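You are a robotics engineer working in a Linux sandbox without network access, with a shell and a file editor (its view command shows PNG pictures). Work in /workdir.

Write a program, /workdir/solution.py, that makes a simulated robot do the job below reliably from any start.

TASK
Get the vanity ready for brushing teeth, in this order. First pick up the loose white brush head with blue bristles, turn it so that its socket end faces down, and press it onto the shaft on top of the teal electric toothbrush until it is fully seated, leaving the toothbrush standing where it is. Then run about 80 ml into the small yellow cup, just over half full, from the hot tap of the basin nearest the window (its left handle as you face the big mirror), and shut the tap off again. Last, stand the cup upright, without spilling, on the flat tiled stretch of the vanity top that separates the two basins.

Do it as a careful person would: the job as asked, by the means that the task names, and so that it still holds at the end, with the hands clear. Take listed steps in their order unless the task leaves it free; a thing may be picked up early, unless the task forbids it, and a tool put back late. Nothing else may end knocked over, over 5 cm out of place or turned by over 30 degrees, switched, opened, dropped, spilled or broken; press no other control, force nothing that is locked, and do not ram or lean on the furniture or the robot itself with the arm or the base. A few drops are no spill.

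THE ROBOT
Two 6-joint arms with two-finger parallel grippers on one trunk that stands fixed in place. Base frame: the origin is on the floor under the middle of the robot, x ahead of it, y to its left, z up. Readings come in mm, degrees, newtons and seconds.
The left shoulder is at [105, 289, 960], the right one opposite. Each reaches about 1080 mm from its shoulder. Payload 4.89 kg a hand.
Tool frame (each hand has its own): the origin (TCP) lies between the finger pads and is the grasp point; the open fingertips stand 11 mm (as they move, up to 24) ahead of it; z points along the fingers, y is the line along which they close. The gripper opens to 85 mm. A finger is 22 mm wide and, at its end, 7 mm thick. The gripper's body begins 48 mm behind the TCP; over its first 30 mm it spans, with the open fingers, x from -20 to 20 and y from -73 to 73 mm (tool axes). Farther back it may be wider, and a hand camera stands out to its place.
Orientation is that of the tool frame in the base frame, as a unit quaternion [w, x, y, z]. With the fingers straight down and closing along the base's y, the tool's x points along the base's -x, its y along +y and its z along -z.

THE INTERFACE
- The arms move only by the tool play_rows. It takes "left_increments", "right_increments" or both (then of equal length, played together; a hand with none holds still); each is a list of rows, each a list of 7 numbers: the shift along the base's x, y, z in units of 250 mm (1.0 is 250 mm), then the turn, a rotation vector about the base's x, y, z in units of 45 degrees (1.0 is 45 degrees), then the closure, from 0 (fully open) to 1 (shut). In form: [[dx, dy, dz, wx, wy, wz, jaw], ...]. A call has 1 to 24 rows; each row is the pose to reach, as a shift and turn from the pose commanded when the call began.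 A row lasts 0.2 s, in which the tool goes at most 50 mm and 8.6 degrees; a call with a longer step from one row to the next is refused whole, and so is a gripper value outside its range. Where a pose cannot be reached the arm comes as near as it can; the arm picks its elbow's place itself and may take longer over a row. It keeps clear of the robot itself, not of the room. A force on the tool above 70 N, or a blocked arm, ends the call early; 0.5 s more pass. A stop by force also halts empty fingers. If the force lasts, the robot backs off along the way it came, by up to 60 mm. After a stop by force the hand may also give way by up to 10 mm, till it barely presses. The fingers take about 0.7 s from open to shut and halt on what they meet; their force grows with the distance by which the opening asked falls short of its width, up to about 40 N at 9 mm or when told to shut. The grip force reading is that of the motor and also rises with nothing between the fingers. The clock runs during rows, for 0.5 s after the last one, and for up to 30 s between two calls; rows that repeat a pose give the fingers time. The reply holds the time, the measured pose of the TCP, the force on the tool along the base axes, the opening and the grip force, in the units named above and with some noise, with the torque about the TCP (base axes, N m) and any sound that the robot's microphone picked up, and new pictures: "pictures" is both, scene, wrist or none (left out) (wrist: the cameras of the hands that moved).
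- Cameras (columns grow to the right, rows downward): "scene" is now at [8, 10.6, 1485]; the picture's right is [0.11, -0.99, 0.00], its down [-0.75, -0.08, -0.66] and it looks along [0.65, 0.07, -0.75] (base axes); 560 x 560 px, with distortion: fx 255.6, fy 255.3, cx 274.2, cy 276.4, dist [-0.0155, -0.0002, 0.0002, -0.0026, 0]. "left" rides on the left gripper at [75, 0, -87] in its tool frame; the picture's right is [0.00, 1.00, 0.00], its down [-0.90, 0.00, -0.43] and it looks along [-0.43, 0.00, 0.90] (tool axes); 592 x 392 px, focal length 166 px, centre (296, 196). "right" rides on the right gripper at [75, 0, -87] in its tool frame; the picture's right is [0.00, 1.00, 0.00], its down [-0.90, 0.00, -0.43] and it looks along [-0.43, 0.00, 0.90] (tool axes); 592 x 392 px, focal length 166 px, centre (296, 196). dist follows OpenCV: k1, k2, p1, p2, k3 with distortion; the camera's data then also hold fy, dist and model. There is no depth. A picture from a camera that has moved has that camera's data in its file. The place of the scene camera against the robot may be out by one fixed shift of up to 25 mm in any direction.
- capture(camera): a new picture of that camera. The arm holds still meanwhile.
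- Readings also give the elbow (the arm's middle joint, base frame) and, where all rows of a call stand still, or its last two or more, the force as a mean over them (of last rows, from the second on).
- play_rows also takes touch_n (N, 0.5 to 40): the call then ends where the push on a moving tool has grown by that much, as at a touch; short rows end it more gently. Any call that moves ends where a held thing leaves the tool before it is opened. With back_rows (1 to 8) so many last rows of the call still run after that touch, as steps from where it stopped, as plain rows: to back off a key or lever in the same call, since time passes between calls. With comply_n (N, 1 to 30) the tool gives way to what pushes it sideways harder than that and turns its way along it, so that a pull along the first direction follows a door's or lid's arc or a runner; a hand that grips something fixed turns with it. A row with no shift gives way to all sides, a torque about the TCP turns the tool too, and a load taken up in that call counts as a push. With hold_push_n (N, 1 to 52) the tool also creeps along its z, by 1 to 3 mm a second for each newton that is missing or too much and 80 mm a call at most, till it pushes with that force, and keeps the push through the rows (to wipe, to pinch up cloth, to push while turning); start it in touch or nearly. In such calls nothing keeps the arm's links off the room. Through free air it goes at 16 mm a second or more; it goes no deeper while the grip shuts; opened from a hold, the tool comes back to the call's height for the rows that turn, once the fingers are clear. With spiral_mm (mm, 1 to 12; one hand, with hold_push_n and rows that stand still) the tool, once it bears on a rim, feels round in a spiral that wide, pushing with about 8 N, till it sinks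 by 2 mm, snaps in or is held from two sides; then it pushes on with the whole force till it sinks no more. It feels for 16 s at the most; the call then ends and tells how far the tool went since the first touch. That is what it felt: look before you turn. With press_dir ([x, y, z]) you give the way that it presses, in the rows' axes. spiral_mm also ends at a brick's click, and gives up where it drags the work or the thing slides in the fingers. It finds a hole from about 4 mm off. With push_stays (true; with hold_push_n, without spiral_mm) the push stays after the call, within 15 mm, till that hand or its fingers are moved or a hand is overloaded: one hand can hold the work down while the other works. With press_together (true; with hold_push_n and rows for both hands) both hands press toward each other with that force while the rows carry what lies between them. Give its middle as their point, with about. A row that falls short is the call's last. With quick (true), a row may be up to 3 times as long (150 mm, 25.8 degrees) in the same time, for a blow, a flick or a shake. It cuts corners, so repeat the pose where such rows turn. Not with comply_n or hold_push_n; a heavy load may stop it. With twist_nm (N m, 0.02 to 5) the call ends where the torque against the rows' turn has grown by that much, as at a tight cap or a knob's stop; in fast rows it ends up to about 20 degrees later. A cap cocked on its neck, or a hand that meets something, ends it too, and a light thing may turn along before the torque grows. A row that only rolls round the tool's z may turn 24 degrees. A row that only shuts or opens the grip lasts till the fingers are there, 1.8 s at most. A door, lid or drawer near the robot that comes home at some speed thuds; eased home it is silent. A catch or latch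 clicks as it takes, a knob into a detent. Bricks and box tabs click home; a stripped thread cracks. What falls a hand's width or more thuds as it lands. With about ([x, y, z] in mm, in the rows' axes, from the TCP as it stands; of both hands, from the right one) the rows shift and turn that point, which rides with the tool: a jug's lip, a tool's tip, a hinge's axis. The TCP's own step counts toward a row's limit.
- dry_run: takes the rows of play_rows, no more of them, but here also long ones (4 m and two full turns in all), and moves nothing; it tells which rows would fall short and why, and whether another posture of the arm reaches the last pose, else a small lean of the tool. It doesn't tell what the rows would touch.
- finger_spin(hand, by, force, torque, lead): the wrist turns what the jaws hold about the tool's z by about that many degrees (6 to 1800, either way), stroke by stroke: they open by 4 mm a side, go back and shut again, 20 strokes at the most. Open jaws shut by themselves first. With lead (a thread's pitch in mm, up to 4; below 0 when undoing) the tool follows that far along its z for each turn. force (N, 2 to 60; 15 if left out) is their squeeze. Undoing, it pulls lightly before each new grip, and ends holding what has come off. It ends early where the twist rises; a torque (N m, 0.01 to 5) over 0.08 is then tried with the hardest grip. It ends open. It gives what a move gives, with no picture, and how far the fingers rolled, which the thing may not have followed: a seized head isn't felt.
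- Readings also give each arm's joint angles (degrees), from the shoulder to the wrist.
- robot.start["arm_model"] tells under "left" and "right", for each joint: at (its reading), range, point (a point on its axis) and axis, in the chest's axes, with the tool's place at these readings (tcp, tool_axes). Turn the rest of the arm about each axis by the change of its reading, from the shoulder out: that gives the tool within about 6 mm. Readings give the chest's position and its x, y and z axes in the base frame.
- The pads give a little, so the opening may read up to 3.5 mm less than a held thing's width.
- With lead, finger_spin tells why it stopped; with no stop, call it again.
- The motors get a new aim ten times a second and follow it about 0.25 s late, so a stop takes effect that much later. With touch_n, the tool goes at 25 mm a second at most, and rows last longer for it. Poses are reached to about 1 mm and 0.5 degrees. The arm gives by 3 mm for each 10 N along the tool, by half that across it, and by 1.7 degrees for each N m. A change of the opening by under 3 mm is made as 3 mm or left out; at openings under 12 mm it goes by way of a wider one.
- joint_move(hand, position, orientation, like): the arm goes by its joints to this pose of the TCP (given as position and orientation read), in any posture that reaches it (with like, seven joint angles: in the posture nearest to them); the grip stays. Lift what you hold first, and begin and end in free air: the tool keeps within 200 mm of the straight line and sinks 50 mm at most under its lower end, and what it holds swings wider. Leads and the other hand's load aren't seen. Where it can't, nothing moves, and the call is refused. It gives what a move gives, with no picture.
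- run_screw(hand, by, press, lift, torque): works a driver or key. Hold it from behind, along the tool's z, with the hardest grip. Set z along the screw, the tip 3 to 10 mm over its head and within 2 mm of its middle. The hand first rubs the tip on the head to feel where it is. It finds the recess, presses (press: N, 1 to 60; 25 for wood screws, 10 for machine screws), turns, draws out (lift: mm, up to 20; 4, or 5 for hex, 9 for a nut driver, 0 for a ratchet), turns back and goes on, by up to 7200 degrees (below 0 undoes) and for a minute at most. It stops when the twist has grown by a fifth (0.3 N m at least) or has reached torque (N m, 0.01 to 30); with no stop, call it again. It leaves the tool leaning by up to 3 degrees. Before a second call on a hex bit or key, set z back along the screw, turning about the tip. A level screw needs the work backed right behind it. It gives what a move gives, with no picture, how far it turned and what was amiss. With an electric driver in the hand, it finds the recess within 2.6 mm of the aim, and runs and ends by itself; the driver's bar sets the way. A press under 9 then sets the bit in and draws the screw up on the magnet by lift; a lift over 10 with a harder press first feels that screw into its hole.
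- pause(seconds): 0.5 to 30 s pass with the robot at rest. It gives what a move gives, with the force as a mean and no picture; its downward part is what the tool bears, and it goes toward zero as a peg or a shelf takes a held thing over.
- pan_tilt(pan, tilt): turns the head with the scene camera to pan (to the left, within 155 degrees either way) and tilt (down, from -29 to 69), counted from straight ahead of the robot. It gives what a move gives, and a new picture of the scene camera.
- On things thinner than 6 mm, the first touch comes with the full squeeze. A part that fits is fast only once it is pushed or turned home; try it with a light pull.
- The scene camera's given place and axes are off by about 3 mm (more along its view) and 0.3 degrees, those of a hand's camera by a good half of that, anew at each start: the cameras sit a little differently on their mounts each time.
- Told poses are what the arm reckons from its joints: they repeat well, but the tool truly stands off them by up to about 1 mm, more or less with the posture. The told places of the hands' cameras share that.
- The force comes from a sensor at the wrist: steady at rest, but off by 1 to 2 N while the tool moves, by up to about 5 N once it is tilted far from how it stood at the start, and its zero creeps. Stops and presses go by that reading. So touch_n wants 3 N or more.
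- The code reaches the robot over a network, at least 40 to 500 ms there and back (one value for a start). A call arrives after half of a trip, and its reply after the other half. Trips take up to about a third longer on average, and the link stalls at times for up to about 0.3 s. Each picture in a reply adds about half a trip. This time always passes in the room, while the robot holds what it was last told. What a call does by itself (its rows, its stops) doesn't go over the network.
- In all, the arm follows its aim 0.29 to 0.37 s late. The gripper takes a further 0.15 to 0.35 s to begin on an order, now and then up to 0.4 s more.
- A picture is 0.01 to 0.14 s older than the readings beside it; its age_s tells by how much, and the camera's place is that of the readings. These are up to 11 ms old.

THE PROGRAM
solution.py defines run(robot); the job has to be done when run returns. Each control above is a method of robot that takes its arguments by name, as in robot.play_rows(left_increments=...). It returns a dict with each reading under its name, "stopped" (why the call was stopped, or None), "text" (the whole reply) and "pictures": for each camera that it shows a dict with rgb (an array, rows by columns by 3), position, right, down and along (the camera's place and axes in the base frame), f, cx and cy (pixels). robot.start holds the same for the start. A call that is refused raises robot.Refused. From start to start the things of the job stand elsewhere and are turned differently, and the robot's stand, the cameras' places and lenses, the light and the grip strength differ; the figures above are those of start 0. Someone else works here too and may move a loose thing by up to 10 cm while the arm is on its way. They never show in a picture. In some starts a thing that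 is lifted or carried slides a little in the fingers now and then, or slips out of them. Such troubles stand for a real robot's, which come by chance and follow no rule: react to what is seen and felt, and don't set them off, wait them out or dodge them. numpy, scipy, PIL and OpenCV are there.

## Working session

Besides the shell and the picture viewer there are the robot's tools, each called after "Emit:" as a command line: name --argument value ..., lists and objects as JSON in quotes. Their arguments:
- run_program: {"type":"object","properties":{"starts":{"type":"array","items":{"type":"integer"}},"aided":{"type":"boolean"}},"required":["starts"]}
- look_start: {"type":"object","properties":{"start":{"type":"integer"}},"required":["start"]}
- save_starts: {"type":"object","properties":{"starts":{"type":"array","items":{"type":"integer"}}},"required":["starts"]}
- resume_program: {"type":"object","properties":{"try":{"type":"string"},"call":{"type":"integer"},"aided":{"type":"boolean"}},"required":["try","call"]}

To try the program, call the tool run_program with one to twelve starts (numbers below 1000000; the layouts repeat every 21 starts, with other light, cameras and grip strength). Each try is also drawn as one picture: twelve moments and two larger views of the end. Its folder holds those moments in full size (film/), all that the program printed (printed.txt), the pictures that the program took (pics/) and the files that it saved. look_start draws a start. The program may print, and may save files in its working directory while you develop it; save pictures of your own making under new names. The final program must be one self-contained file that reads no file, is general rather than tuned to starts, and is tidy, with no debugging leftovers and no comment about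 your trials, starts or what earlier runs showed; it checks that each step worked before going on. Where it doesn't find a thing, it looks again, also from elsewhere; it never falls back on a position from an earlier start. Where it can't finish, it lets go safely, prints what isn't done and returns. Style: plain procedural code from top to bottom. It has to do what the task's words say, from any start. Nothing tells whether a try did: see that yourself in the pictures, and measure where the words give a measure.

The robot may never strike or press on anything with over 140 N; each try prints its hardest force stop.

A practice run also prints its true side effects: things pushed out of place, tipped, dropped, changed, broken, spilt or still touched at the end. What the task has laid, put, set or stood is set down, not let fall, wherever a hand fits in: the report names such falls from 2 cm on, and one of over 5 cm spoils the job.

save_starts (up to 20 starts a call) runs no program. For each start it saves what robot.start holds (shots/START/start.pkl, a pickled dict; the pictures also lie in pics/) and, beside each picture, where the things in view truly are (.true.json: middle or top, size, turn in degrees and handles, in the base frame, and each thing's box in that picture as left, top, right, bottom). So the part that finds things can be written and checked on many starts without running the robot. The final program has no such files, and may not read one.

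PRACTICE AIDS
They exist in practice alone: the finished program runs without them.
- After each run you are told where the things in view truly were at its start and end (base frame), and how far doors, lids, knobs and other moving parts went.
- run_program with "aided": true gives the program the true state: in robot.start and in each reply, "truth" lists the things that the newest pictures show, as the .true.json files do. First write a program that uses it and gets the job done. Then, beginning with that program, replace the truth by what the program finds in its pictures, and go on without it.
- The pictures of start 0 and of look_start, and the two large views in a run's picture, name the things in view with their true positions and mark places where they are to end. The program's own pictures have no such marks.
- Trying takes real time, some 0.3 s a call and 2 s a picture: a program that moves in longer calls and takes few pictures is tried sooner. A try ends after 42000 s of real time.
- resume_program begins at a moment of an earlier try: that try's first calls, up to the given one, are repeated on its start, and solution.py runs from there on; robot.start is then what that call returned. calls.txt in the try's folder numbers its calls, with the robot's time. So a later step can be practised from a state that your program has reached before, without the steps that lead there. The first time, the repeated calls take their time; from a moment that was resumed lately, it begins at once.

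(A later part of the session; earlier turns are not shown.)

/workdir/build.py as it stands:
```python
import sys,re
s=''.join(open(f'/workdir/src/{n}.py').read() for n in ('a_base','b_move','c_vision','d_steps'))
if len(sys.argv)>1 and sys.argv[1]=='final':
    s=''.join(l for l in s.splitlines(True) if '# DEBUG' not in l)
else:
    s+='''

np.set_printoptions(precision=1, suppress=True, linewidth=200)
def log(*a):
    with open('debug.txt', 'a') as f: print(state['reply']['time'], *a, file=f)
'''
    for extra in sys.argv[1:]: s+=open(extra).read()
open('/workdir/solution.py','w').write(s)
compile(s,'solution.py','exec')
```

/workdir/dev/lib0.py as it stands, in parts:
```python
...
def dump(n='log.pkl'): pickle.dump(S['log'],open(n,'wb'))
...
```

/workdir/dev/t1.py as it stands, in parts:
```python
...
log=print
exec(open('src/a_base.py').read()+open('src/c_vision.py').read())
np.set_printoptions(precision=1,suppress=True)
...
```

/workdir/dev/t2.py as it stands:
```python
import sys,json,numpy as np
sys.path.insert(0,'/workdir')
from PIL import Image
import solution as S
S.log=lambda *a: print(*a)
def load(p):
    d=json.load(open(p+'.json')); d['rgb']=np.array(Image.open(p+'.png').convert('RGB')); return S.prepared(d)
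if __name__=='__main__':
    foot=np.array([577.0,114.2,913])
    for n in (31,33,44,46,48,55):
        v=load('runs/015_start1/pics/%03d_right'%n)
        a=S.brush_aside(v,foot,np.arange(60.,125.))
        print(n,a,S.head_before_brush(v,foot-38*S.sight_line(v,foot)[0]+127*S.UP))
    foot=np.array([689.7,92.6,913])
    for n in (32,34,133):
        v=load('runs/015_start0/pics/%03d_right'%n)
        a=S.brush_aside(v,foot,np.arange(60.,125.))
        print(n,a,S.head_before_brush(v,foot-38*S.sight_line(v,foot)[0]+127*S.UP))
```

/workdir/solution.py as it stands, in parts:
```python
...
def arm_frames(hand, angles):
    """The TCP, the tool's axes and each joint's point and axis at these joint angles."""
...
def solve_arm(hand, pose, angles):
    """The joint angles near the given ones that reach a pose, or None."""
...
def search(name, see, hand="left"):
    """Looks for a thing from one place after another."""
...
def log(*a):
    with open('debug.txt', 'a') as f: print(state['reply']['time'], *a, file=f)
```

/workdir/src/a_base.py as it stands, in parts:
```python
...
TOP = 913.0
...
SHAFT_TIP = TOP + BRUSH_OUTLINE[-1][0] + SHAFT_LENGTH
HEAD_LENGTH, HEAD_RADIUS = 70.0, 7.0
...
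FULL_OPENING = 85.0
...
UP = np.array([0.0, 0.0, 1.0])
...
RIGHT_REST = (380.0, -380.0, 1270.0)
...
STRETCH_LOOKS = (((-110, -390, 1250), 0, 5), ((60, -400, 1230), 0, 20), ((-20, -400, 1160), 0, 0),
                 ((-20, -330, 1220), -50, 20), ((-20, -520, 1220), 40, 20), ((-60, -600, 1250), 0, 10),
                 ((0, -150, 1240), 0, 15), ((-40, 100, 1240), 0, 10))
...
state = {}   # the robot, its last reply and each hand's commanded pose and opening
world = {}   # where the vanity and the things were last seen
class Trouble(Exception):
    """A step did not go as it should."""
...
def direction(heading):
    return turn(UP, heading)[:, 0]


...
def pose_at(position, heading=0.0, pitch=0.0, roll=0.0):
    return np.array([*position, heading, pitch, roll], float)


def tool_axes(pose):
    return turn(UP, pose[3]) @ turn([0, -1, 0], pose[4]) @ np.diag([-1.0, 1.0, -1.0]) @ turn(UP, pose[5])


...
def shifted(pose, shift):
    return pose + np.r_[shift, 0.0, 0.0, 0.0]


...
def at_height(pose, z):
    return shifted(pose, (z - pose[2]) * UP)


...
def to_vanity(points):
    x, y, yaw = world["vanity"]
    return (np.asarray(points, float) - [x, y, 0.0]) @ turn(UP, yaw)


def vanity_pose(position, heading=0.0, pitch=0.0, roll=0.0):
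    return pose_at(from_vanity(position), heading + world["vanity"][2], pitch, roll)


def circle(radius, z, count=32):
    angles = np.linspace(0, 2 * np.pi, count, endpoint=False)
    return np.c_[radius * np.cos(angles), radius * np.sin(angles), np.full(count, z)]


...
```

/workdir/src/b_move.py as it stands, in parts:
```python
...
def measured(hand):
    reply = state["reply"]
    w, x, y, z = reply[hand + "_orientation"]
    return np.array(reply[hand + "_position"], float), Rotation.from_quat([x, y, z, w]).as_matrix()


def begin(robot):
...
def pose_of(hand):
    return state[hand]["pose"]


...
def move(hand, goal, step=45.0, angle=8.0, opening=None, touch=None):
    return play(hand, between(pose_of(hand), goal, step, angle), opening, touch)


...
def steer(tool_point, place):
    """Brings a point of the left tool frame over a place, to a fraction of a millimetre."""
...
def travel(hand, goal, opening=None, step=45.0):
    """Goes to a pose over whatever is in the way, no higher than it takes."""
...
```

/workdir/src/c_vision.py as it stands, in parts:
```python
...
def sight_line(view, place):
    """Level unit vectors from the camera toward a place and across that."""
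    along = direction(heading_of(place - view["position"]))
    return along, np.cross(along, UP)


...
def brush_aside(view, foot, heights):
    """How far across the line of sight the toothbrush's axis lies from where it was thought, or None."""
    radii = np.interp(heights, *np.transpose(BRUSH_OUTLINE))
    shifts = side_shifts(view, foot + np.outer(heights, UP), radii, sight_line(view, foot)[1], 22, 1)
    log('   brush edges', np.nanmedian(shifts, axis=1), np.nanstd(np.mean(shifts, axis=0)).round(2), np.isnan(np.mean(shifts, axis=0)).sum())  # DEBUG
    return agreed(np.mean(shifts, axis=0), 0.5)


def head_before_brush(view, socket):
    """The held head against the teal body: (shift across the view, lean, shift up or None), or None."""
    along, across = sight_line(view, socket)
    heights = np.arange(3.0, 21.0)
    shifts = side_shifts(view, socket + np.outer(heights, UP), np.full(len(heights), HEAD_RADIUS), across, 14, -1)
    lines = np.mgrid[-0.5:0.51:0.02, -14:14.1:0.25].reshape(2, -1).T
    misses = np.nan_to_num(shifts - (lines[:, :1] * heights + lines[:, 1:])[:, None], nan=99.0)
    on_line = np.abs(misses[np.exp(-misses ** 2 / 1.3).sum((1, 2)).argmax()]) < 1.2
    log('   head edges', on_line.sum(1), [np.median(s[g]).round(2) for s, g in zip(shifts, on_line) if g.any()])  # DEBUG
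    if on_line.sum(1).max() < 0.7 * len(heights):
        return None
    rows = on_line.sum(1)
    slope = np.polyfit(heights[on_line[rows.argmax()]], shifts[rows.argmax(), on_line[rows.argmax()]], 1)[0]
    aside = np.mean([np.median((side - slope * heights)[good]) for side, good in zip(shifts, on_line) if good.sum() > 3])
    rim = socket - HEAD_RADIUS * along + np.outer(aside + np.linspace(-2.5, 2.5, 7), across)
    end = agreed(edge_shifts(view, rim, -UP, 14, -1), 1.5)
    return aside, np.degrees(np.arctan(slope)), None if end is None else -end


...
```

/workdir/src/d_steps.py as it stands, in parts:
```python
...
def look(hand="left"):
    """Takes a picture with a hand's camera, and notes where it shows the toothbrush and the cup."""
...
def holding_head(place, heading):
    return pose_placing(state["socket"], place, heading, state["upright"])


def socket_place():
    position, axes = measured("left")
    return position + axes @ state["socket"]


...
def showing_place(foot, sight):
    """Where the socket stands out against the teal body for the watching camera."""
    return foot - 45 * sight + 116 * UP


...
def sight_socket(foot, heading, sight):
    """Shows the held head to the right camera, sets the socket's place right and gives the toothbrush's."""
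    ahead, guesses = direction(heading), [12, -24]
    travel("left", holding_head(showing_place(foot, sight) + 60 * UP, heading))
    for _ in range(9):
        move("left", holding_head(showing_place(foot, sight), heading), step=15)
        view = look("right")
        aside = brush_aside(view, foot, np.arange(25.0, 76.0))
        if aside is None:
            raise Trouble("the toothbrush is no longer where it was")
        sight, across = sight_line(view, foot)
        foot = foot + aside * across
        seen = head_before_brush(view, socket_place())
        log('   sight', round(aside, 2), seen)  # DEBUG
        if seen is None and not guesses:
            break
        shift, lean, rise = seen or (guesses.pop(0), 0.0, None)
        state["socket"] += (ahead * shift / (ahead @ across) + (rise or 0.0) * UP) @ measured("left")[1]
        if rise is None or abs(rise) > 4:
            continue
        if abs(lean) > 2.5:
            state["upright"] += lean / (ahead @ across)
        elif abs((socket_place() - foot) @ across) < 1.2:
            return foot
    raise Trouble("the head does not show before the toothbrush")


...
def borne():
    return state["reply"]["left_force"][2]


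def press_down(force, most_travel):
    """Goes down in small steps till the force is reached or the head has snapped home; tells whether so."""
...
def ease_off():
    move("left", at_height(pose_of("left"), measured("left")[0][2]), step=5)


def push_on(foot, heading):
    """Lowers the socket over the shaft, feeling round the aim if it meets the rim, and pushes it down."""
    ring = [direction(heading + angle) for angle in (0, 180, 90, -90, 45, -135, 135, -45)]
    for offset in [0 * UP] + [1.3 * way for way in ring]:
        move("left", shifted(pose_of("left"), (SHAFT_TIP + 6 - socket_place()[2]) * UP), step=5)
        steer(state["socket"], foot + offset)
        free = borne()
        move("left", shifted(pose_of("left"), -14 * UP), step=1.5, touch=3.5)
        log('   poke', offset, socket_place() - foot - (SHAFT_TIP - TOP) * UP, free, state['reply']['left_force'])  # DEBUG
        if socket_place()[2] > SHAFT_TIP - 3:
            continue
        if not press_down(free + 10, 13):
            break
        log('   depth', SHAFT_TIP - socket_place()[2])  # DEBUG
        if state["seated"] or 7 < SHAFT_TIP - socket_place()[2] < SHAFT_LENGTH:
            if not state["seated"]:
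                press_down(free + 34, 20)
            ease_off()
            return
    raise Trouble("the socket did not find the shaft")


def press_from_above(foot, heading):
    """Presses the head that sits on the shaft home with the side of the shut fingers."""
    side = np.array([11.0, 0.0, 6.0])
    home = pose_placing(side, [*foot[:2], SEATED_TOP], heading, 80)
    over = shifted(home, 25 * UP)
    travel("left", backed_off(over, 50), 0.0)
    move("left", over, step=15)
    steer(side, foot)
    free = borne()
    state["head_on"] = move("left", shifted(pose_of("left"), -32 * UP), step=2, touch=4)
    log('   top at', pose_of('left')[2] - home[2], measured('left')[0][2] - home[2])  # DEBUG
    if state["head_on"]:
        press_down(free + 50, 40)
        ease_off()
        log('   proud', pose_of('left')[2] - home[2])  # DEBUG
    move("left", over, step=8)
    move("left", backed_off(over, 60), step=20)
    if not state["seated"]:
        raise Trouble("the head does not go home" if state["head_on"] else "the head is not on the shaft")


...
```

View /tmp/m1.png

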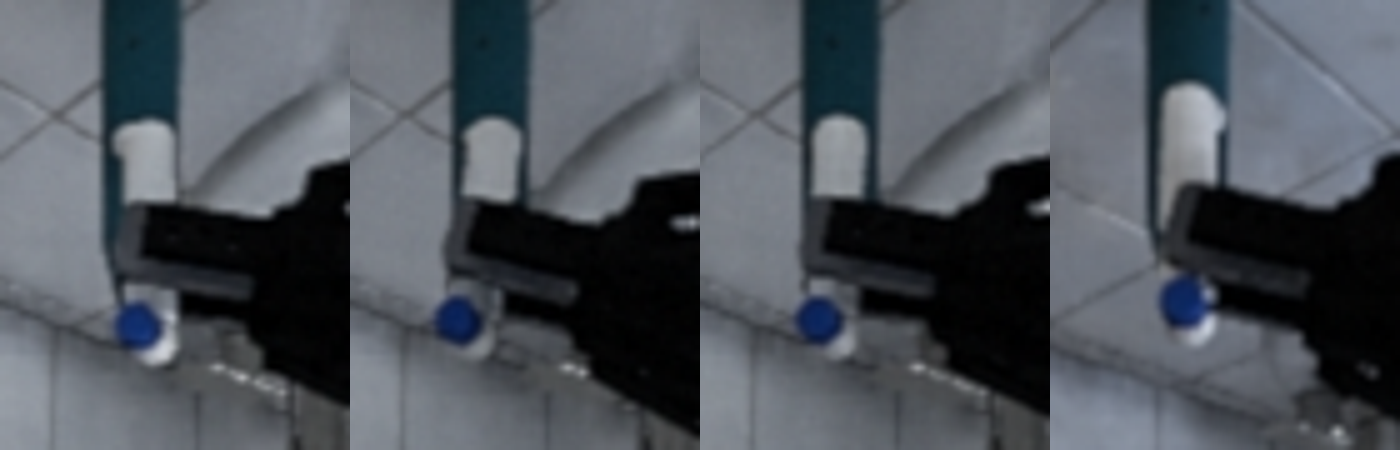

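```bash
cd /workdir; python - <<'E'
p='src/c_vision.py'; s=open(p).read()
a=s.index('    rows = on_line.sum(1)'); b=s.index('    rim = socket - HEAD_RADIUS')
s=s[:a]+'''    sides, rows = np.nonzero(on_line & (on_line.sum(1, keepdims=True) > 5))
    slope, *asides = np.linalg.lstsq(np.c_[heights[rows], sides[:, None] == np.unique(sides)],
                                     shifts[sides, rows], rcond=None)[0]
    aside = np.mean(asides)
'''+s[b:]
open(p,'w').write(s)
p='src/d_steps.py'; s=open(p).read()
s=s.replace('''    """Where the socket stands out against the teal body for the watching camera."""
    return foot - 45 * sight + 116 * UP''','''    """Where, for the watching camera, the socket stands out against the teal body below its white button."""
    return foot - 60 * sight + 102 * UP''')
a=s.index('    travel("left", holding_head(showing_place(foot, sight) + 60'); b=s.index("        log('   sight'")
s=s[:a]+'''    travel("left", holding_head(showing_place(foot, sight) + 60 * UP, heading))
    view = look("right")
    aside = brush_aside(view, foot, np.arange(25.0, 100.0))
    if aside is None:
        raise Trouble("the toothbrush is no longer where it was")
    sight, across = sight_line(view, foot)
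    foot = foot + aside * across
    for _ in range(9):
        move("left", holding_head(showing_place(foot, sight), heading), step=15)
        seen = head_before_brush(look("right"), socket_place())
'''+s[b:]
a=s.index('def push_on'); b=s.index('def press_from_above')
s=s[:a]+'''def push_on(foot, heading):
    """Lowers the socket over the shaft, feeling round the aim while it meets the rim, and pushes it down."""
    ring = [direction(heading + angle) for angle in (0, 180, 90, -90, 45, -135, 135, -45)]
    for offset in [0 * UP] + [radius * way for radius in (1.3, 2.5) for way in ring]:
        move("left", shifted(pose_of("left"), (SHAFT_TIP + 8 - socket_place()[2]) * UP), step=5)
        steer(state["socket"], foot + offset)
        free = borne()
        if not move("left", shifted(pose_of("left"), -20 * UP), step=1.5, touch=3.5):
            break
        met = socket_place()[2]
        log('   poke', offset, socket_place() - foot - (SHAFT_TIP - TOP) * UP, free, state['reply']['left_force'])  # DEBUG
        press_down(free + 13, 13)
        log('   sank', met - socket_place()[2])  # DEBUG
        if state["seated"] or socket_place()[2] < met - 3:
            if not state["seated"]:
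                press_down(free + 34, 20)
            ease_off()
            return
    raise Trouble("the socket did not find the shaft")


'''+s[b:]
open(p,'w').write(s)
E
tail -5 runs/019_start3/calls.txt; cat runs/019_start3/printed.txt; python - <<'E'
import json,glob
for p in sorted(glob.glob('/workdir/runs/019_start3/pics/*.json'))[-3:]:
    d=json.load(open(p)); print(p, {k:v for k,v in d.items() if k in('position','along')})
E
cat dev/kin.py | head -40; python -c "
import pickle; d=pickle.load(open('/workdir/shots/3/start.pkl','rb')); print(d['arm_model']['left']['range'], d['left_joint angles'])"; ls shots
```

```text
50 75.6 s play_rows
51 77.4 s play_rows
52 77.4 s capture
53 80.8 s play_rows
54 82.5 s play_rows
Stopped: the left arm did not get where it should
Not done: filling the cup, standing the cup between the basins
/workdir/runs/019_start3/pics/033_right.json {'position': [316.8, 43.8, 1188.0], 'along': [0.6899, 0.6774, -0.255]}
/workdir/runs/019_start3/pics/037_left.json {'position': [401.0, 299.8, 1087.0], 'along': [0.6903, -0.7006, 0.1809]}
/workdir/runs/019_start3/pics/064_right.json {'position': [316.6, 43.7, 1188.0], 'along': [0.6898, 0.6776, -0.255]}
import numpy as np,pickle
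from scipy.spatial.transform import Rotation as Rot
from scipy.optimize import least_squares
D=pickle.load(open('/workdir/shots/0/start.pkl','rb'))
AM=D['arm_model']; CH=np.array([0,0,960.])
def fk(h,q,full=False):
    m=AM[h]; R=np.eye(3); t=np.zeros(3); pts=[]; axs=[]
    for i in range(7):
        a=np.array(m['axis'][i]); p=np.array(m['point'][i])
        pts.append(R@p+t+CH); axs.append(R@a)
        Ri=Rot.from_rotvec(a*np.radians(q[i]-m['at'][i])).as_matrix()
        t=R@(p-Ri@p)+t; R=R@Ri
    P=R@np.array(m['tcp'])+t+CH; RT=R@np.array(m['tool_axes']).T
    return (P,RT,np.array(pts),np.array(axs)) if full else (P,RT)
IDX=[0,1,3,4,5,6]
def ik(h,p,R,q0):
    q=np.array(q0,float); rg=np.array(AM[h]['range'])
    for it in range(60):
        P,RT,pts,axs=fk(h,q,True)
        e=np.r_[p-P,300*Rot.from_matrix(R@RT.T).as_rotvec()]
        if np.linalg.norm(e)<0.1: break
        J=np.array([np.r_[np.cross(axs[i],P-pts[i]),300*axs[i]] for i in IDX]).T
        dq=np.degrees(np.linalg.solve(J.T@J+25*np.eye(6),J.T@e))
        dq*=min(1,15/np.abs(dq).max())
        q[IDX]+=dq; q=np.clip(q,rg[:,0],rg[:,1])
    return q,np.linalg.norm(e)
def rv(v): return Rot.from_rotvec(np.radians(v)).as_matrix()
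DOWN=np.diag([-1.,1,-1])
def ori(yaw=0,pitch=0,roll=0): return rv([0,0,yaw])@rv([0,-pitch,0])@DOWN@rv([0,0,roll])
def track(h,poses,q=None):
    q=np.array(AM[h]['at']) if q is None else q
    p0,R0=fk(h,q); worst=0; m5=180
    for p,R in poses:
        p=np.array(p,float); a=Rot.from_matrix(R@R0.T).as_rotvec(); n=int(max(np.linalg.norm(p-p0)/40,np.linalg.norm(a)/0.12))+1
        for i in range(1,n+1):
            q,e=ik(h,p0+(p-p0)*i/n,Rot.from_rotvec(a*i/n).as_matrix()@R0,q); worst=max(worst,e); m5=min(m5,abs(np.sin(np.radians(q[5])))*57.3)
        p0,R0=p,R
    return q,worst,m5
if __name__=='__main__':
    np.set_printoptions(precision=0,suppress=True,linewidth=150)
[[-170.0, 170.0], [-95.0, 112.0], [0.0, 0.0], [2.0, 164.0], [-66.0, 273.0], [-170.0, 170.0], [-175.0, 175.0]] [-18.5, -20.5, 0.0, 88.2, 67.7, 90.0, -18.5]
0
1
10
11
12
13
14
15
16
17
18
19
2
20
21
22
23
3
4
5
6
7
8
9
```

View /workdir/runs/019_start3/film.png

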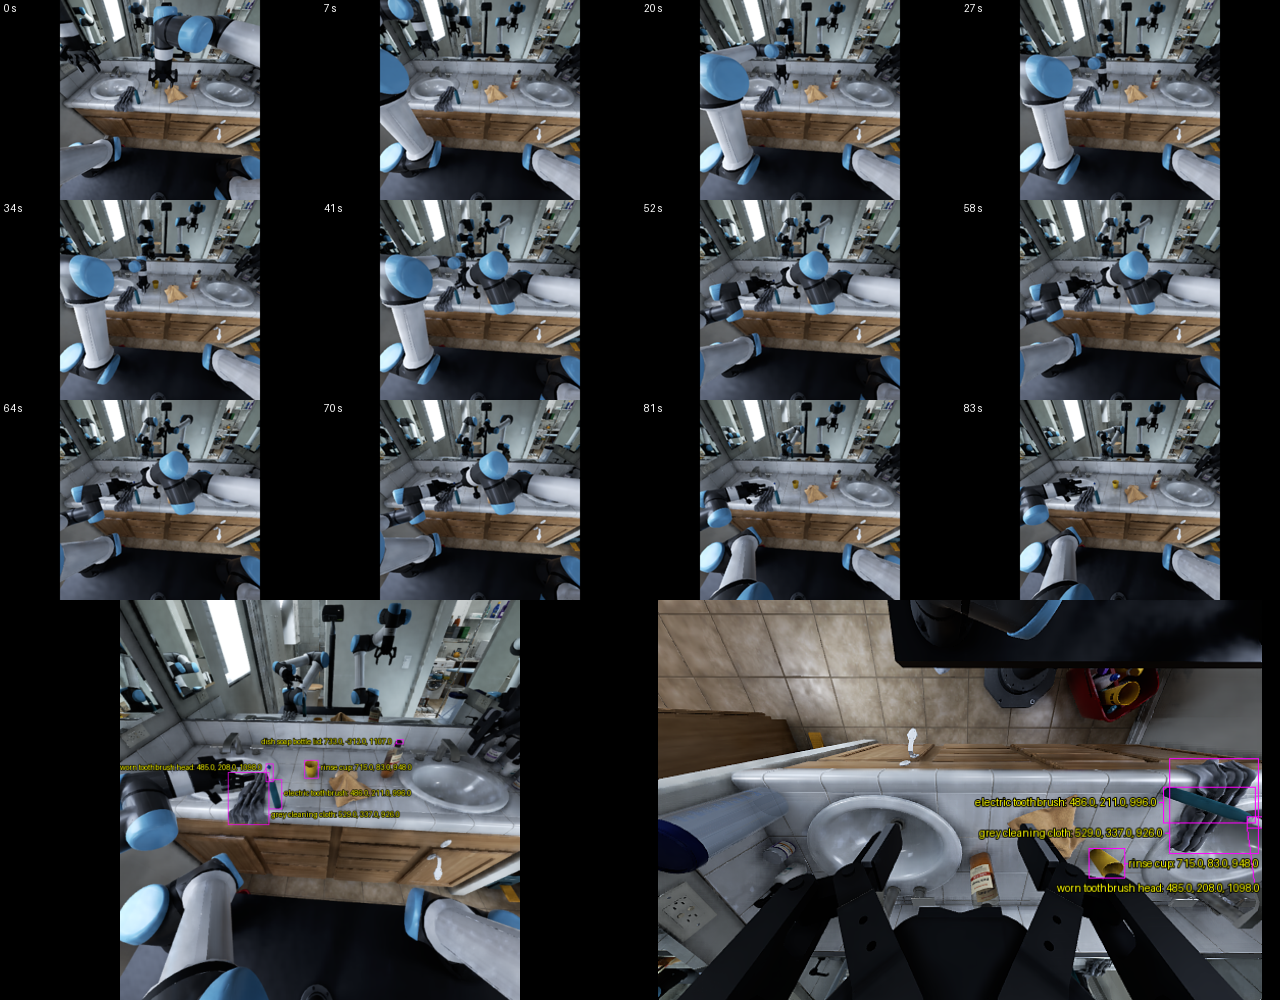

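```bash
cd /workdir; cat > dev/e10.py <<'E'

def run(robot):
    begin(robot)
    world["vanity"]=np.array([714,517,0.]); world["brush"]=np.array([486.8,209.9,913]); state["head_on"]=True
    state["left"]["opening"]=45
    print(pose_of("left"), robot.start["left_joint angles"], robot.start["left_elbow"])
    real=robot.play_rows
    class R:
        def __getattr__(s,n): return getattr(robot,n)
        def play_rows(s,**k):
            print(len(k["left_increments"]), robot.dry_run(left_increments=k["left_increments"])["text"][:700])
            r=real(**k); print(r["text"][:700]); return r
    state["robot"]=R()
    try: travel("left", vanity_pose(*STRETCH_LOOKS[0]), FULL_OPENING)
    except Trouble as t: print(t)
E
python build.py dev/e10.py
```

```text
(no output)
```

Emit:
resume_program --try "019_start3" --call 53

```text
start 3: the program ran to its end; ended at 83 s after 2 calls; force stops 0; side effects: none; picture: runs/020_start3/film.png
truly, at the start (base frame, mm): electric toothbrush middle [487.0, 211.0, 996.0], turned 137.0 degrees; rinse cup middle [715.0, 83.0, 948.0], turned -10.0 degrees; vanity top top [720.0, -60.0, 913.0], turned 0.0 degrees; orange cleaning cloth middle [627.0, -101.0, 945.0], its own corners [[594.0, -234.0, 916.0], [742.0, -111.0, 916.0], [684.0, -11.0, 916.0], [494.0, -50.0, 916.0]], 57% lying open; grey cleaning cloth middle [529.0, 337.0, 926.0], its own corners [[425.0, 253.0, 867.0], [670.0, 289.0, 933.0], [667.0, 368.0, 895.0], [413.0, 414.0, 874.0]], 36% lying open; worn toothbrush head middle [615.0, 187.0, 920.0], turned 90.0 degrees
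truly, at the end (base frame, mm): electric toothbrush middle [486.0, 211.0, 996.0], turned 138.0 degrees; rinse cup middle [715.0, 83.0, 948.0], turned -10.0 degrees; vanity top top [720.0, -60.0, 913.0], turned 0.0 degrees; worn toothbrush head middle [485.0, 208.0, 1098.0], turned -38.0 degrees; grey cleaning cloth middle [529.0, 337.0, 926.0], its own corners [[425.0, 253.0, 867.0], [670.0, 289.0, 933.0], [667.0, 368.0, 895.0], [413.0, 414.0, 874.0]], 36% lying open; dish soap bottle lid middle [733.0, -312.0, 1107.0], turned to -0.0 degrees (shut 0.0, open 150.0)
truly, parts that move: dish soap bottle lid turns from 0 (shut) to 150 (open) degrees: -0 at the start, -0 to -0 on the way, -0 at the end; window side cold tap turns from 0 (shut) to 80 (open) degrees: 0 at the start, 0 to 0 on the way, 0 at the end; window side hot tap turns from 0 (shut) to 80 (open) degrees: 0 at the start, 0 to 0 on the way, 0 at the end; window side drain stopper slides from 0 (shut) to 8 (open) mm: 0 at the start, 0 to 0 on the way, 0 at the end; window side top vanity drawer slides from 0 (shut) to 350 (open) mm: 0 at the start, 0 to 0 on the way, 0 at the end
[ 434.8  264.1 1126.4  -45.4   75.1    0. ] [-42.3, -49.5, 0.0, 148.6, 107.8, 15.1, -81.1] [-174.0, 198.0, 1236.1]
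16 left hand would fall short: row 1 (row 1: the arm would meet the robot's body; short by 7.0 mm and 0.0 degrees; another posture of the arm reaches the last pose)
time: 82.5
left_position: [435.0, 264.0, 1149.2]
left_orientation: [0.562, 0.306, 0.731, -0.235]
left_force: [3.8, 2.2, -2.8]
left_moment: [-0.39, -0.09, -0.64]
left_gripper_width: 84.8
left_finger_force: 0.0
left_joint angles: [-42.3, -50.1, 0.0, 145.4, 103.8, 15.1, -81.1]
left_elbow: [-177.0, 195.1, 1231.9]
left hand out of reach, approached as far as the arm can: row 1 (row 1: the arm would meet the robot's body; short by 7.0 mm and 0.0 degrees)
right_position: [379.4, -379.6, 1269.7]
right_orientation: [-0.003, -0.001, 1.0, -0.002]
right_force: [0.5, -0.2, 0.6]
right_moment: [0.01, 0.08, 0.01]
right_gripper_width: 85.3
right_finger_force: 0.1
right_joint angles: [-17.2, -22.6, 0.0, 88.6,
the left arm did not get where it should
```

```bash
cd /workdir; cat > dev/e11.py <<'E'

def run(robot):
    import re, pickle
    begin(robot)
    move("right", at_height(pose_of("right"), RIGHT_REST[2])); move("right", pose_at(RIGHT_REST))
    move("left", pose_at((650,400,1250)))
    rng=np.random.default_rng(0); out=[]
    for hand in ("left","right"):
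        arm=state[hand]
        for k in range(150 if hand=="left" else 70):
            if hand=="left": goal=pose_at([rng.uniform(330,620),rng.uniform(-100,500),rng.uniform(940,1300)],rng.uniform(-90,30),rng.uniform(0,85))
            else: goal=pose_at([rng.uniform(300,650),rng.uniform(-300,250),rng.uniform(1100,1300)],rng.uniform(10,130),rng.uniform(0,55))
            poses=list(np.linspace(arm["pose"],goal,25)[1:])
            rows=[[*((p-arm["pose"])[:3]/250).tolist(),*(Rotation.from_matrix(tool_axes(p)@arm["axes"].T).as_rotvec(degrees=True)/45).tolist(),0] for p in poses]
            r=robot.dry_run(**{hand+"_increments":rows})
            if k==0: print({a:b for a,b in r.items()})
            out.append((hand,poses,r["text"],state["reply"][hand+"_joint angles"]))
    pickle.dump(out,open("probe.pkl","wb"))
E
python build.py dev/e11.py
```

```text
(no output)
```

Emit:
resume_program --try "019_start3" --call 1

```text
start 3: the program ran to its end; ended at 22 s after 223 calls; force stops 0; side effects: none; picture: runs/021_start3/film.png
truly, at the start (base frame, mm): electric toothbrush middle [487.0, 211.0, 996.0], turned 137.0 degrees; rinse cup middle [715.0, 83.0, 948.0], turned -10.0 degrees; vanity top top [720.0, -60.0, 913.0], turned 0.0 degrees; orange cleaning cloth middle [627.0, -101.0, 945.0], its own corners [[594.0, -234.0, 916.0], [742.0, -111.0, 916.0], [684.0, -11.0, 916.0], [494.0, -50.0, 916.0]], 57% lying open; grey cleaning cloth middle [529.0, 337.0, 926.0], its own corners [[425.0, 253.0, 867.0], [670.0, 289.0, 933.0], [667.0, 368.0, 895.0], [413.0, 414.0, 874.0]], 36% lying open; worn toothbrush head middle [615.0, 187.0, 920.0], turned 90.0 degrees
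truly, at the end (base frame, mm): electric toothbrush middle [487.0, 211.0, 996.0], turned 137.0 degrees; rinse cup middle [715.0, 83.0, 948.0], turned -10.0 degrees; vanity top top [720.0, -60.0, 913.0], turned 0.0 degrees; grey cleaning cloth middle [529.0, 337.0, 926.0], its own corners [[425.0, 253.0, 867.0], [670.0, 289.0, 933.0], [667.0, 368.0, 895.0], [413.0, 414.0, 874.0]], 36% lying open; window side cold tap middle [888.0, 424.0, 959.0], turned to 0.0 degrees (shut 0.0, open 80.0); worn toothbrush head middle [615.0, 187.0, 920.0], turned 90.0 degrees; dish soap bottle lid middle [733.0, -312.0, 1107.0], turned to -0.0 degrees (shut 0.0, open 150.0); window side drain lift rod middle [921.0, 533.0, 973.0], slid to -0.0 (shut 0.0, open 24.0); window side hot tap middle [888.0, 642.0, 959.0], turned to 0.0 degrees (shut 0.0, open 80.0)
truly, parts that move: dish soap bottle lid turns from 0 (shut) to 150 (open) degrees: -0 at the start, -0 to -0 on the way, -0 at the end; window side cold tap turns from 0 (shut) to 80 (open) degrees: 0 at the start, 0 to 0 on the way, 0 at the end; window side hot tap turns from 0 (shut) to 80 (open) degrees: 0 at the start, 0 to 0 on the way, 0 at the end; window side drain lift rod slides from 0 (shut) to 24 (open) mm: -0 at the start, -0 to -0 on the way, -0 at the end
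{'stopped': None, 'text': 'every row is in reach', 'every row is in reach': '', 'pictures': {}}
{'stopped': None, 'text': 'every row is in reach', 'every row is in reach': '', 'pictures': {}}
```

```bash
cd /workdir; python build.py; cat > dev/t7.py <<'E'
import sys,pickle,re,numpy as np,types,collections
sys.path.insert(0,'/workdir')
import solution as S
S.log=lambda *a:None
R=types.SimpleNamespace(start=pickle.load(open('/workdir/shots/3/start.pkl','rb'))); S.begin(R)
D=pickle.load(open('/workdir/runs/021_start3/probe.pkl','rb'))
print(R.start['arm_model']['left']['point'])
C=collections.Counter(); ok=[]
for hand,poses,text,q in D:
    m=re.search(r'row (\d+): ([^;]*); short by ([\d.]+)',text)
    C[hand,m.group(2) if m else text[:40]]+=1
    n=int(m.group(1)) if m else 25
    for k,p in enumerate(poses[:n]):
        q=S.solve_arm(hand,p,q)
        if q is None: break
        pts=S.arm_frames(hand,q)[2]
        if k<n-1: ok.append((hand,*pts[3],*pts[4]))
    if m: print(hand,m.group(2)[:45],m.group(3),p.round(),None if q is None else (q.round(),pts[3].round(),pts[4].round(),pts[5].round()))
print(C)
for h in('left','right'):
    e=np.array([o[1:] for o in ok if o[0]==h]); i=np.argsort(np.abs(e[:,1]))[:12]; print(h,e[i].round())
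E
python dev/t7.py
```

```text
[[60.0, 420.0, 0.0], [103.7, 289.1, 0.0], [103.7, 289.1, 0.0], [-78.9, 366.2, 398.1], [265.2, 481.2, 546.6], [305.4, 360.7, 546.6], [400.2, 392.4, 446.6]]
left the arm would meet the robot's body 12.0 [ 440.  158. 1116.   27.   66.    0.] (array([ 44.,  -2.,   0., 128., 162., 150.,  50.]), array([  44.,  425., 1385.]), array([ 274.,  205., 1156.]), array([ 186.,  113., 1156.]))
left the arm would meet the robot's body 7.0 [ 477.  423. 1006.   -4.   59.    0.] (array([-44., -22.,   0., 161., 186.,  50., -31.]), array([ -51.,  301., 1353.]), array([ 134.,  482., 1058.]), array([ 223.,  392., 1058.]))
left the arm would meet the robot's body 12.0 [ 373.  337. 1205.  -11.   45.    0.] (array([-42., -61.,   0., 128.,  98.,  55., -43.]), array([-211.,  165., 1165.]), array([  55.,  406., 1322.]), array([ 140.,  312., 1322.]))
left the arm would meet the robot's body 11.0 [ 417.  417. 1046.   -9.   46.    0.] (array([-53., -56.,   0., 150., 120.,  50., -53.]), array([-144.,  132., 1197.]), array([  88.,  447., 1170.]), array([ 191.,  371., 1170.]))
left the arm would meet the robot's body 14.0 [ 385.  344. 1195.   -9.   49.    0.] (array([-43., -62.,   0., 131., 104.,  53., -41.]), array([-208.,  157., 1159.]), array([  58.,  409., 1298.]), array([ 146.,  317., 1298.]))
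left the arm would meet the robot's body 12.0 [ 403.  320. 1067.  -16.   54.    0.] (array([-40., -63.,   0., 153., 127.,  48., -42.]), array([-228.,  172., 1151.]), array([  74.,  423., 1151.]), array([ 155.,  325., 1151.]))
Counter({('left', 'every row is in reach'): 144, ('right', 'every row is in reach'): 70, ('left', "the arm would meet the robot's body"): 6})
left [[   7.   70. 1195.   73.  456. 1191.]
 [ -31.   87. 1208.   80.  463. 1192.]
 [ -62.  112. 1226.   89.  472. 1194.]
 [ -41.  139. 1263.   92.  482. 1399.]
 [ -85.  141. 1246.  102.  482. 1199.]
 [   4.  142. 1277.   87.  508. 1393.]
 [  29.  145. 1282.   80.  516. 1398.]
 [ -21.  146. 1275.   95.  504. 1385.]
 [  51.  151. 1289.   73.  527. 1399.]
 [ -45.  157. 1277.  104.  505. 1378.]
 [ -61.  160. 1273.  104.  493. 1398.]
 [  70.  161. 1297.   66.  540. 1396.]]
right [[ 306. -223. 1245.  557.  -31. 1476.]
 [ 268. -229. 1277.  556.   22. 1368.]
 [ 252. -249. 1299.  546.   -1. 1374.]
 [ 271. -255. 1290.  547.  -51. 1479.]
 [ 236. -268. 1316.  536.  -25. 1381.]
 [ 248. -277. 1313.  537.  -71. 1481.]
 [ 302. -286. 1283.  635. -113. 1395.]
 [ 220. -287. 1331.  526.  -48. 1387.]
 [ 167. -290. 1350.  429.    1. 1375.]
 [ 228. -296. 1330.  526.  -91. 1482.]
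 [ 203. -304. 1343.  515.  -71. 1392.]
 [ 273. -305. 1310.  614. -134. 1397.]]
```

```bash
cd /workdir; cat > dev/e11.py <<'E'

def run(robot):
    import re, pickle
    begin(robot)
    move("right", at_height(pose_of("right"), RIGHT_REST[2])); move("right", pose_at(RIGHT_REST))
    move("left", pose_at((520,300,1250),-20,30))
    rng=np.random.default_rng(1); out=[]
    hand="left"; arm=state[hand]
    for k in range(500):
        if k<300: goal=pose_at([rng.uniform(280,480),rng.uniform(50,450),rng.uniform(940,1300)],rng.uniform(-80,10),rng.uniform(20,90))
        else: goal=pose_at([rng.uniform(430,950),rng.uniform(-100,700),rng.uniform(900,1100)],rng.uniform(-170,170),rng.uniform(-70,70))
        poses=list(np.linspace(arm["pose"],goal,25)[1:])
        rows=[[*((p-arm["pose"])[:3]/250).tolist(),*(Rotation.from_matrix(tool_axes(p)@arm["axes"].T).as_rotvec(degrees=True)/45).tolist(),0] for p in poses]
        try: r=robot.dry_run(**{hand+"_increments":rows})
        except robot.Refused as e: print(e); continue
        out.append((hand,poses,r["text"],state["reply"][hand+"_joint angles"]))
    pickle.dump(out,open("probe.pkl","wb"))
E
python build.py dev/e11.py
```

```text
(no output)
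```

Emit:
resume_program --try "019_start3" --call 1

```text
start 3: the program ran to its end; ended at 41 s after 503 calls; force stops 0; side effects: none; picture: runs/022_start3/film.png
truly, at the start (base frame, mm): electric toothbrush middle [487.0, 211.0, 996.0], turned 137.0 degrees; rinse cup middle [715.0, 83.0, 948.0], turned -10.0 degrees; vanity top top [720.0, -60.0, 913.0], turned 0.0 degrees; orange cleaning cloth middle [627.0, -101.0, 945.0], its own corners [[594.0, -234.0, 916.0], [742.0, -111.0, 916.0], [684.0, -11.0, 916.0], [494.0, -50.0, 916.0]], 57% lying open; grey cleaning cloth middle [529.0, 337.0, 926.0], its own corners [[425.0, 253.0, 867.0], [670.0, 289.0, 933.0], [667.0, 368.0, 895.0], [413.0, 414.0, 874.0]], 36% lying open; worn toothbrush head middle [615.0, 187.0, 920.0], turned 90.0 degrees
truly, at the end (base frame, mm): electric toothbrush middle [487.0, 211.0, 996.0], turned 137.0 degrees; rinse cup middle [715.0, 83.0, 948.0], turned -10.0 degrees; vanity top top [720.0, -60.0, 913.0], turned 0.0 degrees; grey cleaning cloth middle [529.0, 337.0, 926.0], its own corners [[425.0, 253.0, 867.0], [670.0, 289.0, 933.0], [667.0, 368.0, 895.0], [413.0, 414.0, 874.0]], 36% lying open; worn toothbrush head middle [615.0, 187.0, 920.0], turned 90.0 degrees; dish soap bottle lid middle [733.0, -312.0, 1107.0], turned to -0.0 degrees (shut 0.0, open 150.0)
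truly, parts that move: dish soap bottle lid turns from 0 (shut) to 150 (open) degrees: -0 at the start, -0 to -0 on the way, -0 at the end
```

```bash
cd /workdir; python build.py; cat > dev/t7.py <<'E'
import sys,pickle,re,numpy as np,types,collections
sys.path.insert(0,'/workdir')
import solution as S
S.log=lambda *a:None
R=types.SimpleNamespace(start=pickle.load(open('/workdir/shots/3/start.pkl','rb'))); S.begin(R)
D=pickle.load(open('/workdir/runs/022_start3/probe.pkl','rb'))
C=collections.Counter(); ok=[]; bad=[]; dis=collections.Counter()
for hand,poses,text,q in D:
    m=re.search(r'row (\d+): ([^;]*); short by ([\d.]+)',text)
    why=re.sub(r'\d+','',m.group(2)) if m else text[:40]; C[why]+=1
    n=int(m.group(1)) if m else 25
    for k,p in enumerate(poses[:n]):
        q=S.solve_arm(hand,p,q)
        if q is None: break
        pts=S.arm_frames(hand,q)[2]
        if k<n-1: ok.append((*q,*pts[3],*pts[4],*p))
    dis[why,q is None]+=1
    if m and q is not None: bad.append((*q,*pts[3],*pts[4],*p,'body' in why))
print(dis)
ok=np.array(ok); bad=np.array(bad); pickle.dump((ok,bad),open('/tmp/okbad.pkl','wb'))
import matplotlib; matplotlib.use('Agg'); import matplotlib.pyplot as P
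f,a=P.subplots(2,3,figsize=(15,9))
for ax,(i,j,t) in zip(a.flat,[(7,8,'elbow xy'),(8,9,'elbow yz'),(3,5,'q3 q5'),(3,4,'q3 q4'),(0,1,'q0 q1'),(4,5,'q4 q5')]):
    ax.plot(ok[:,i],ok[:,j],'g.',ms=2); ax.scatter(bad[:,i],bad[:,j],c=['r' if b else 'b' for b in bad[:,-1]],s=10,zorder=3); ax.set_title(t); ax.grid()
P.tight_layout(); P.savefig('/tmp/m1.png',dpi=80)
E
python dev/t7.py
```

```text
Counter({('every row is in reach', False): 375, ("the arm would meet the robot's body", False): 72, ('joint  at its end ( is at the shoulder)', True): 41, ('every row is in reach', True): 8, ("the arm can't take that pose from this posture", True): 2, ("the arm would meet the robot's body", True): 1, ('joint  at its end ( is at the shoulder)', False): 1})Traceback (most recent call last):
  File "/workdir/dev/t7.py", line 21, in <module>
    import matplotlib; matplotlib.use('Agg'); import matplotlib.pyplot as P
    ^^^^^^^^^^^^^^^^^
ModuleNotFoundError: No module named 'matplotlib'
```

View /tmp/m1.png

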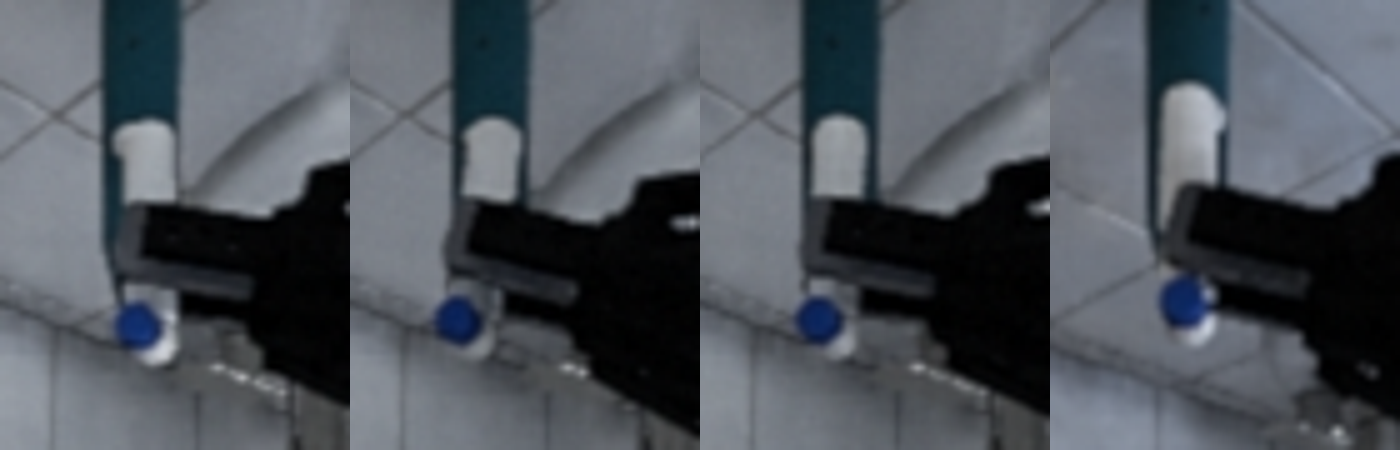

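```bash
cd /workdir; cat > dev/t8.py <<'E'
import pickle,numpy as np,cv2
ok,bad=pickle.load(open('/tmp/okbad.pkl','rb'))
ims=[]
for i,j,t in [(7,8,'elbow xy'),(8,9,'elbow yz'),(3,5,'q3 q5'),(3,4,'q3 q4'),(0,1,'q0 q1'),(4,5,'q4 q5')]:
    im=np.full((420,420,3),255,np.uint8); al=np.vstack([ok[:,[i,j]],bad[:,[i,j]]]); lo,hi=al.min(0),al.max(0)
    f=lambda p:(int(15+390*(p[0]-lo[0])/(hi[0]-lo[0])),int(405-390*(p[1]-lo[1])/(hi[1]-lo[1])))
    for p in ok[:,[i,j]]: cv2.circle(im,f(p),1,(0,170,0),-1)
    for p in bad: cv2.circle(im,f(p[[i,j]]),2,(0,0,255),-1)
    cv2.putText(im,'%s x%.0f..%.0f y%.0f..%.0f'%(t,lo[0],hi[0],lo[1],hi[1]),(5,12),0,.45,(0,0,0)); cv2.rectangle(im,(0,0),(419,419),(0,0,0)); ims.append(im)
cv2.imwrite('/tmp/m1.png',np.vstack([np.hstack(ims[:3]),np.hstack(ims[3:])]))
E
python dev/t8.py
```

```text
(no output)
```

View /tmp/m1.png

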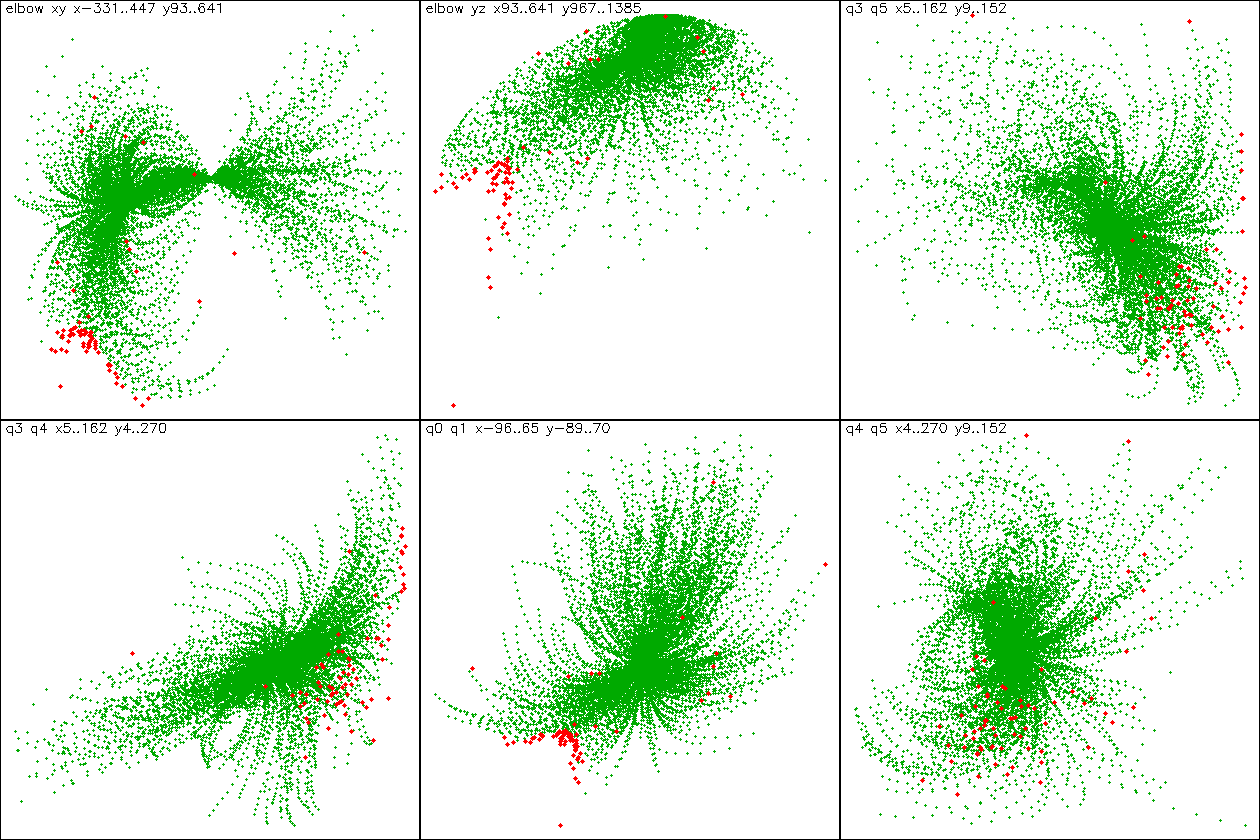

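```bash
cd /workdir; python - <<'E'
import pickle,numpy as np
np.set_printoptions(precision=0,suppress=True,linewidth=200)
ok,bad=pickle.load(open('/tmp/okbad.pkl','rb'))
r=(bad[:,1]>-46)&(bad[:,3]<155)&(bad[:,5]<145)
print(bad[r]); print(np.sort(bad[:,1])[:70])
E
grep -h "^[0-9.]* *room" runs/019_start*/debug.txt | awk '{print $3}' | sort -n | uniq -c | head -20; cat dev/data.py | head -40; cat dev/t4.py | head -60
```

```text
[[ -81.  -26.    0.  149.   61.   45. -160.   37.  238. 1344.   90.  560. 1126.  366.  406.  958.  -51.   71.    0.    1.]
 [   6.   -4.    0.  105.   98.   91.  167.   26.  417. 1384.  409.  376. 1309.  483.  243. 1062.  161.    3.    0.    0.]]
[-89. -72. -70. -66. -64. -63. -62. -62. -61. -60. -59. -58. -57. -57. -57. -56. -56. -56. -56. -56. -56. -55. -55. -55. -55. -55. -55. -55. -54. -54. -54. -54. -54. -53. -53. -53. -53. -53. -53.
 -53. -53. -52. -52. -52. -52. -52. -52. -52. -52. -52. -52. -52. -52. -51. -51. -51. -51. -51. -50. -49. -48. -38. -37. -35. -29. -27. -27. -26. -25. -19.]
      4 -45.0
      4 -30.2
      4 -inf
      1 6.7
      1 8.2
      2 10.6
      1 15.8
      1 15.9
      2 16.0
      1 16.1
      1 16.4
      1 16.5
      1 16.6
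      2 16.8
      2 16.9
      1 17.1
      1 17.2
      1 17.3
      1 17.5
      1 17.7
import pickle,glob,numpy as np,re
def runs(n='014'):
    out={}
    for d in sorted(glob.glob(f'/workdir/runs/{n}_start*'),key=lambda s:int(s.split('start')[-1])):
        L=pickle.load(open(d+'/log.pkl','rb')); T={}
        for _,_,_,_,t in L:
            for x in t or []: T[x['name']]=x
        g=T['grey cleaning cloth']['centre']
        P={}
        for nm,c,p,r,t in L:
            P[nm]={k:(np.array(v,float) if isinstance(v,list) else v) for k,v in p.items()}
        out[int(d.split('start')[-1])]=dict(pics=P,T=T,d=np.array([round((g[0]-529)/50)*50,round((g[1]-337)/50)*50,0.]))
    return out
import sys,glob,numpy as np,cv2
sys.path.insert(0,'/workdir'); sys.path.insert(0,'/workdir/dev')
import solution as S
from t2 import load
from PIL import Image
tiles=[]
for p,c in (('4/pics/029_right',(296,125)),('2/pics/007_left',None),('10/pics/032_right',(296,125)),('3/pics/032_right',(296,125)),('5/pics/008_left',None)):
    v=load('runs/016_start'+p)
    m=S.colour_mask(v,'teal')
    if c is None:
        c=S.middle_of(S.blobs(m,40)[0]).astype(int)
    sl=np.s_[max(c[1]-60,0):max(c[1]-60,0)+120,c[0]-35:c[0]+35]
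    rgb=v['rgb']; b=cv2.GaussianBlur(rgb,(0,0),0.6)
    t=(b[...,1]+b[...,2])/2-b[...,0]
    r=t/(b.mean(2)+8)
    g=lambda x:np.repeat(np.clip(x,0,255)[...,None],3,2)
    tiles.append(np.vstack([np.hstack([np.clip(rgb[sl]*1.6,0,255),g(m[sl]*255.)]),np.hstack([g(t[sl]*5+40),g(r[sl]*200+40)])]))
im=np.hstack(tiles).astype(np.uint8)
Image.fromarray(cv2.resize(im,None,fx=2.4,fy=2.4,interpolation=cv2.INTER_NEAREST)).save('/tmp/m.png')
```

```bash
cd /workdir; cat > dev/e12.py <<'E'

def run(robot):
    begin(robot)
    world["vanity"]=np.array([714,517,0.])
    move("right", at_height(pose_of("right"), RIGHT_REST[2])); move("right", pose_at(RIGHT_REST))
    move("left", pose_at((650,400,1250)),opening=0.0)
    for x,y,h in [(0,-290,0),(0,-250,0),(0,-235,0),(0,-215,0),(0,-195,0),(0,-175,90),(0,-140,90),(-20,-100,90),(-20,-50,0),(-20,50,0),(-20,100,90),(-20,140,90),(0,175,90),(0,215,0),(0,240,0),(10,0,0),(-70,0,0),(-110,20,0),(-145,20,0),(-170,20,0),(-195,20,0),(60,-70,0),(90,-70,0),(120,-60,0),(130,-150,0),(150,-170,0)]:
        move("left", vanity_pose([x,y,1100 if x>50 else 990],h)) if x<=50 else (move("left",at_height(pose_of("left"),1100)),move("left",vanity_pose([x,y-25,1100],90)),move("left",vanity_pose([x,y-25,1000],90)))
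        t=move("left", at_height(pose_of("left"),810),step=5,touch=4)
        p=to_vanity(measured("left")[0]); print(p[:2].round(), round(p[2]-24-TOP,1), t, state["reply"]["left_force"])
        move("left", at_height(pose_of("left"),990))
E
python build.py dev/e12.py
```

```text
(no output)
```

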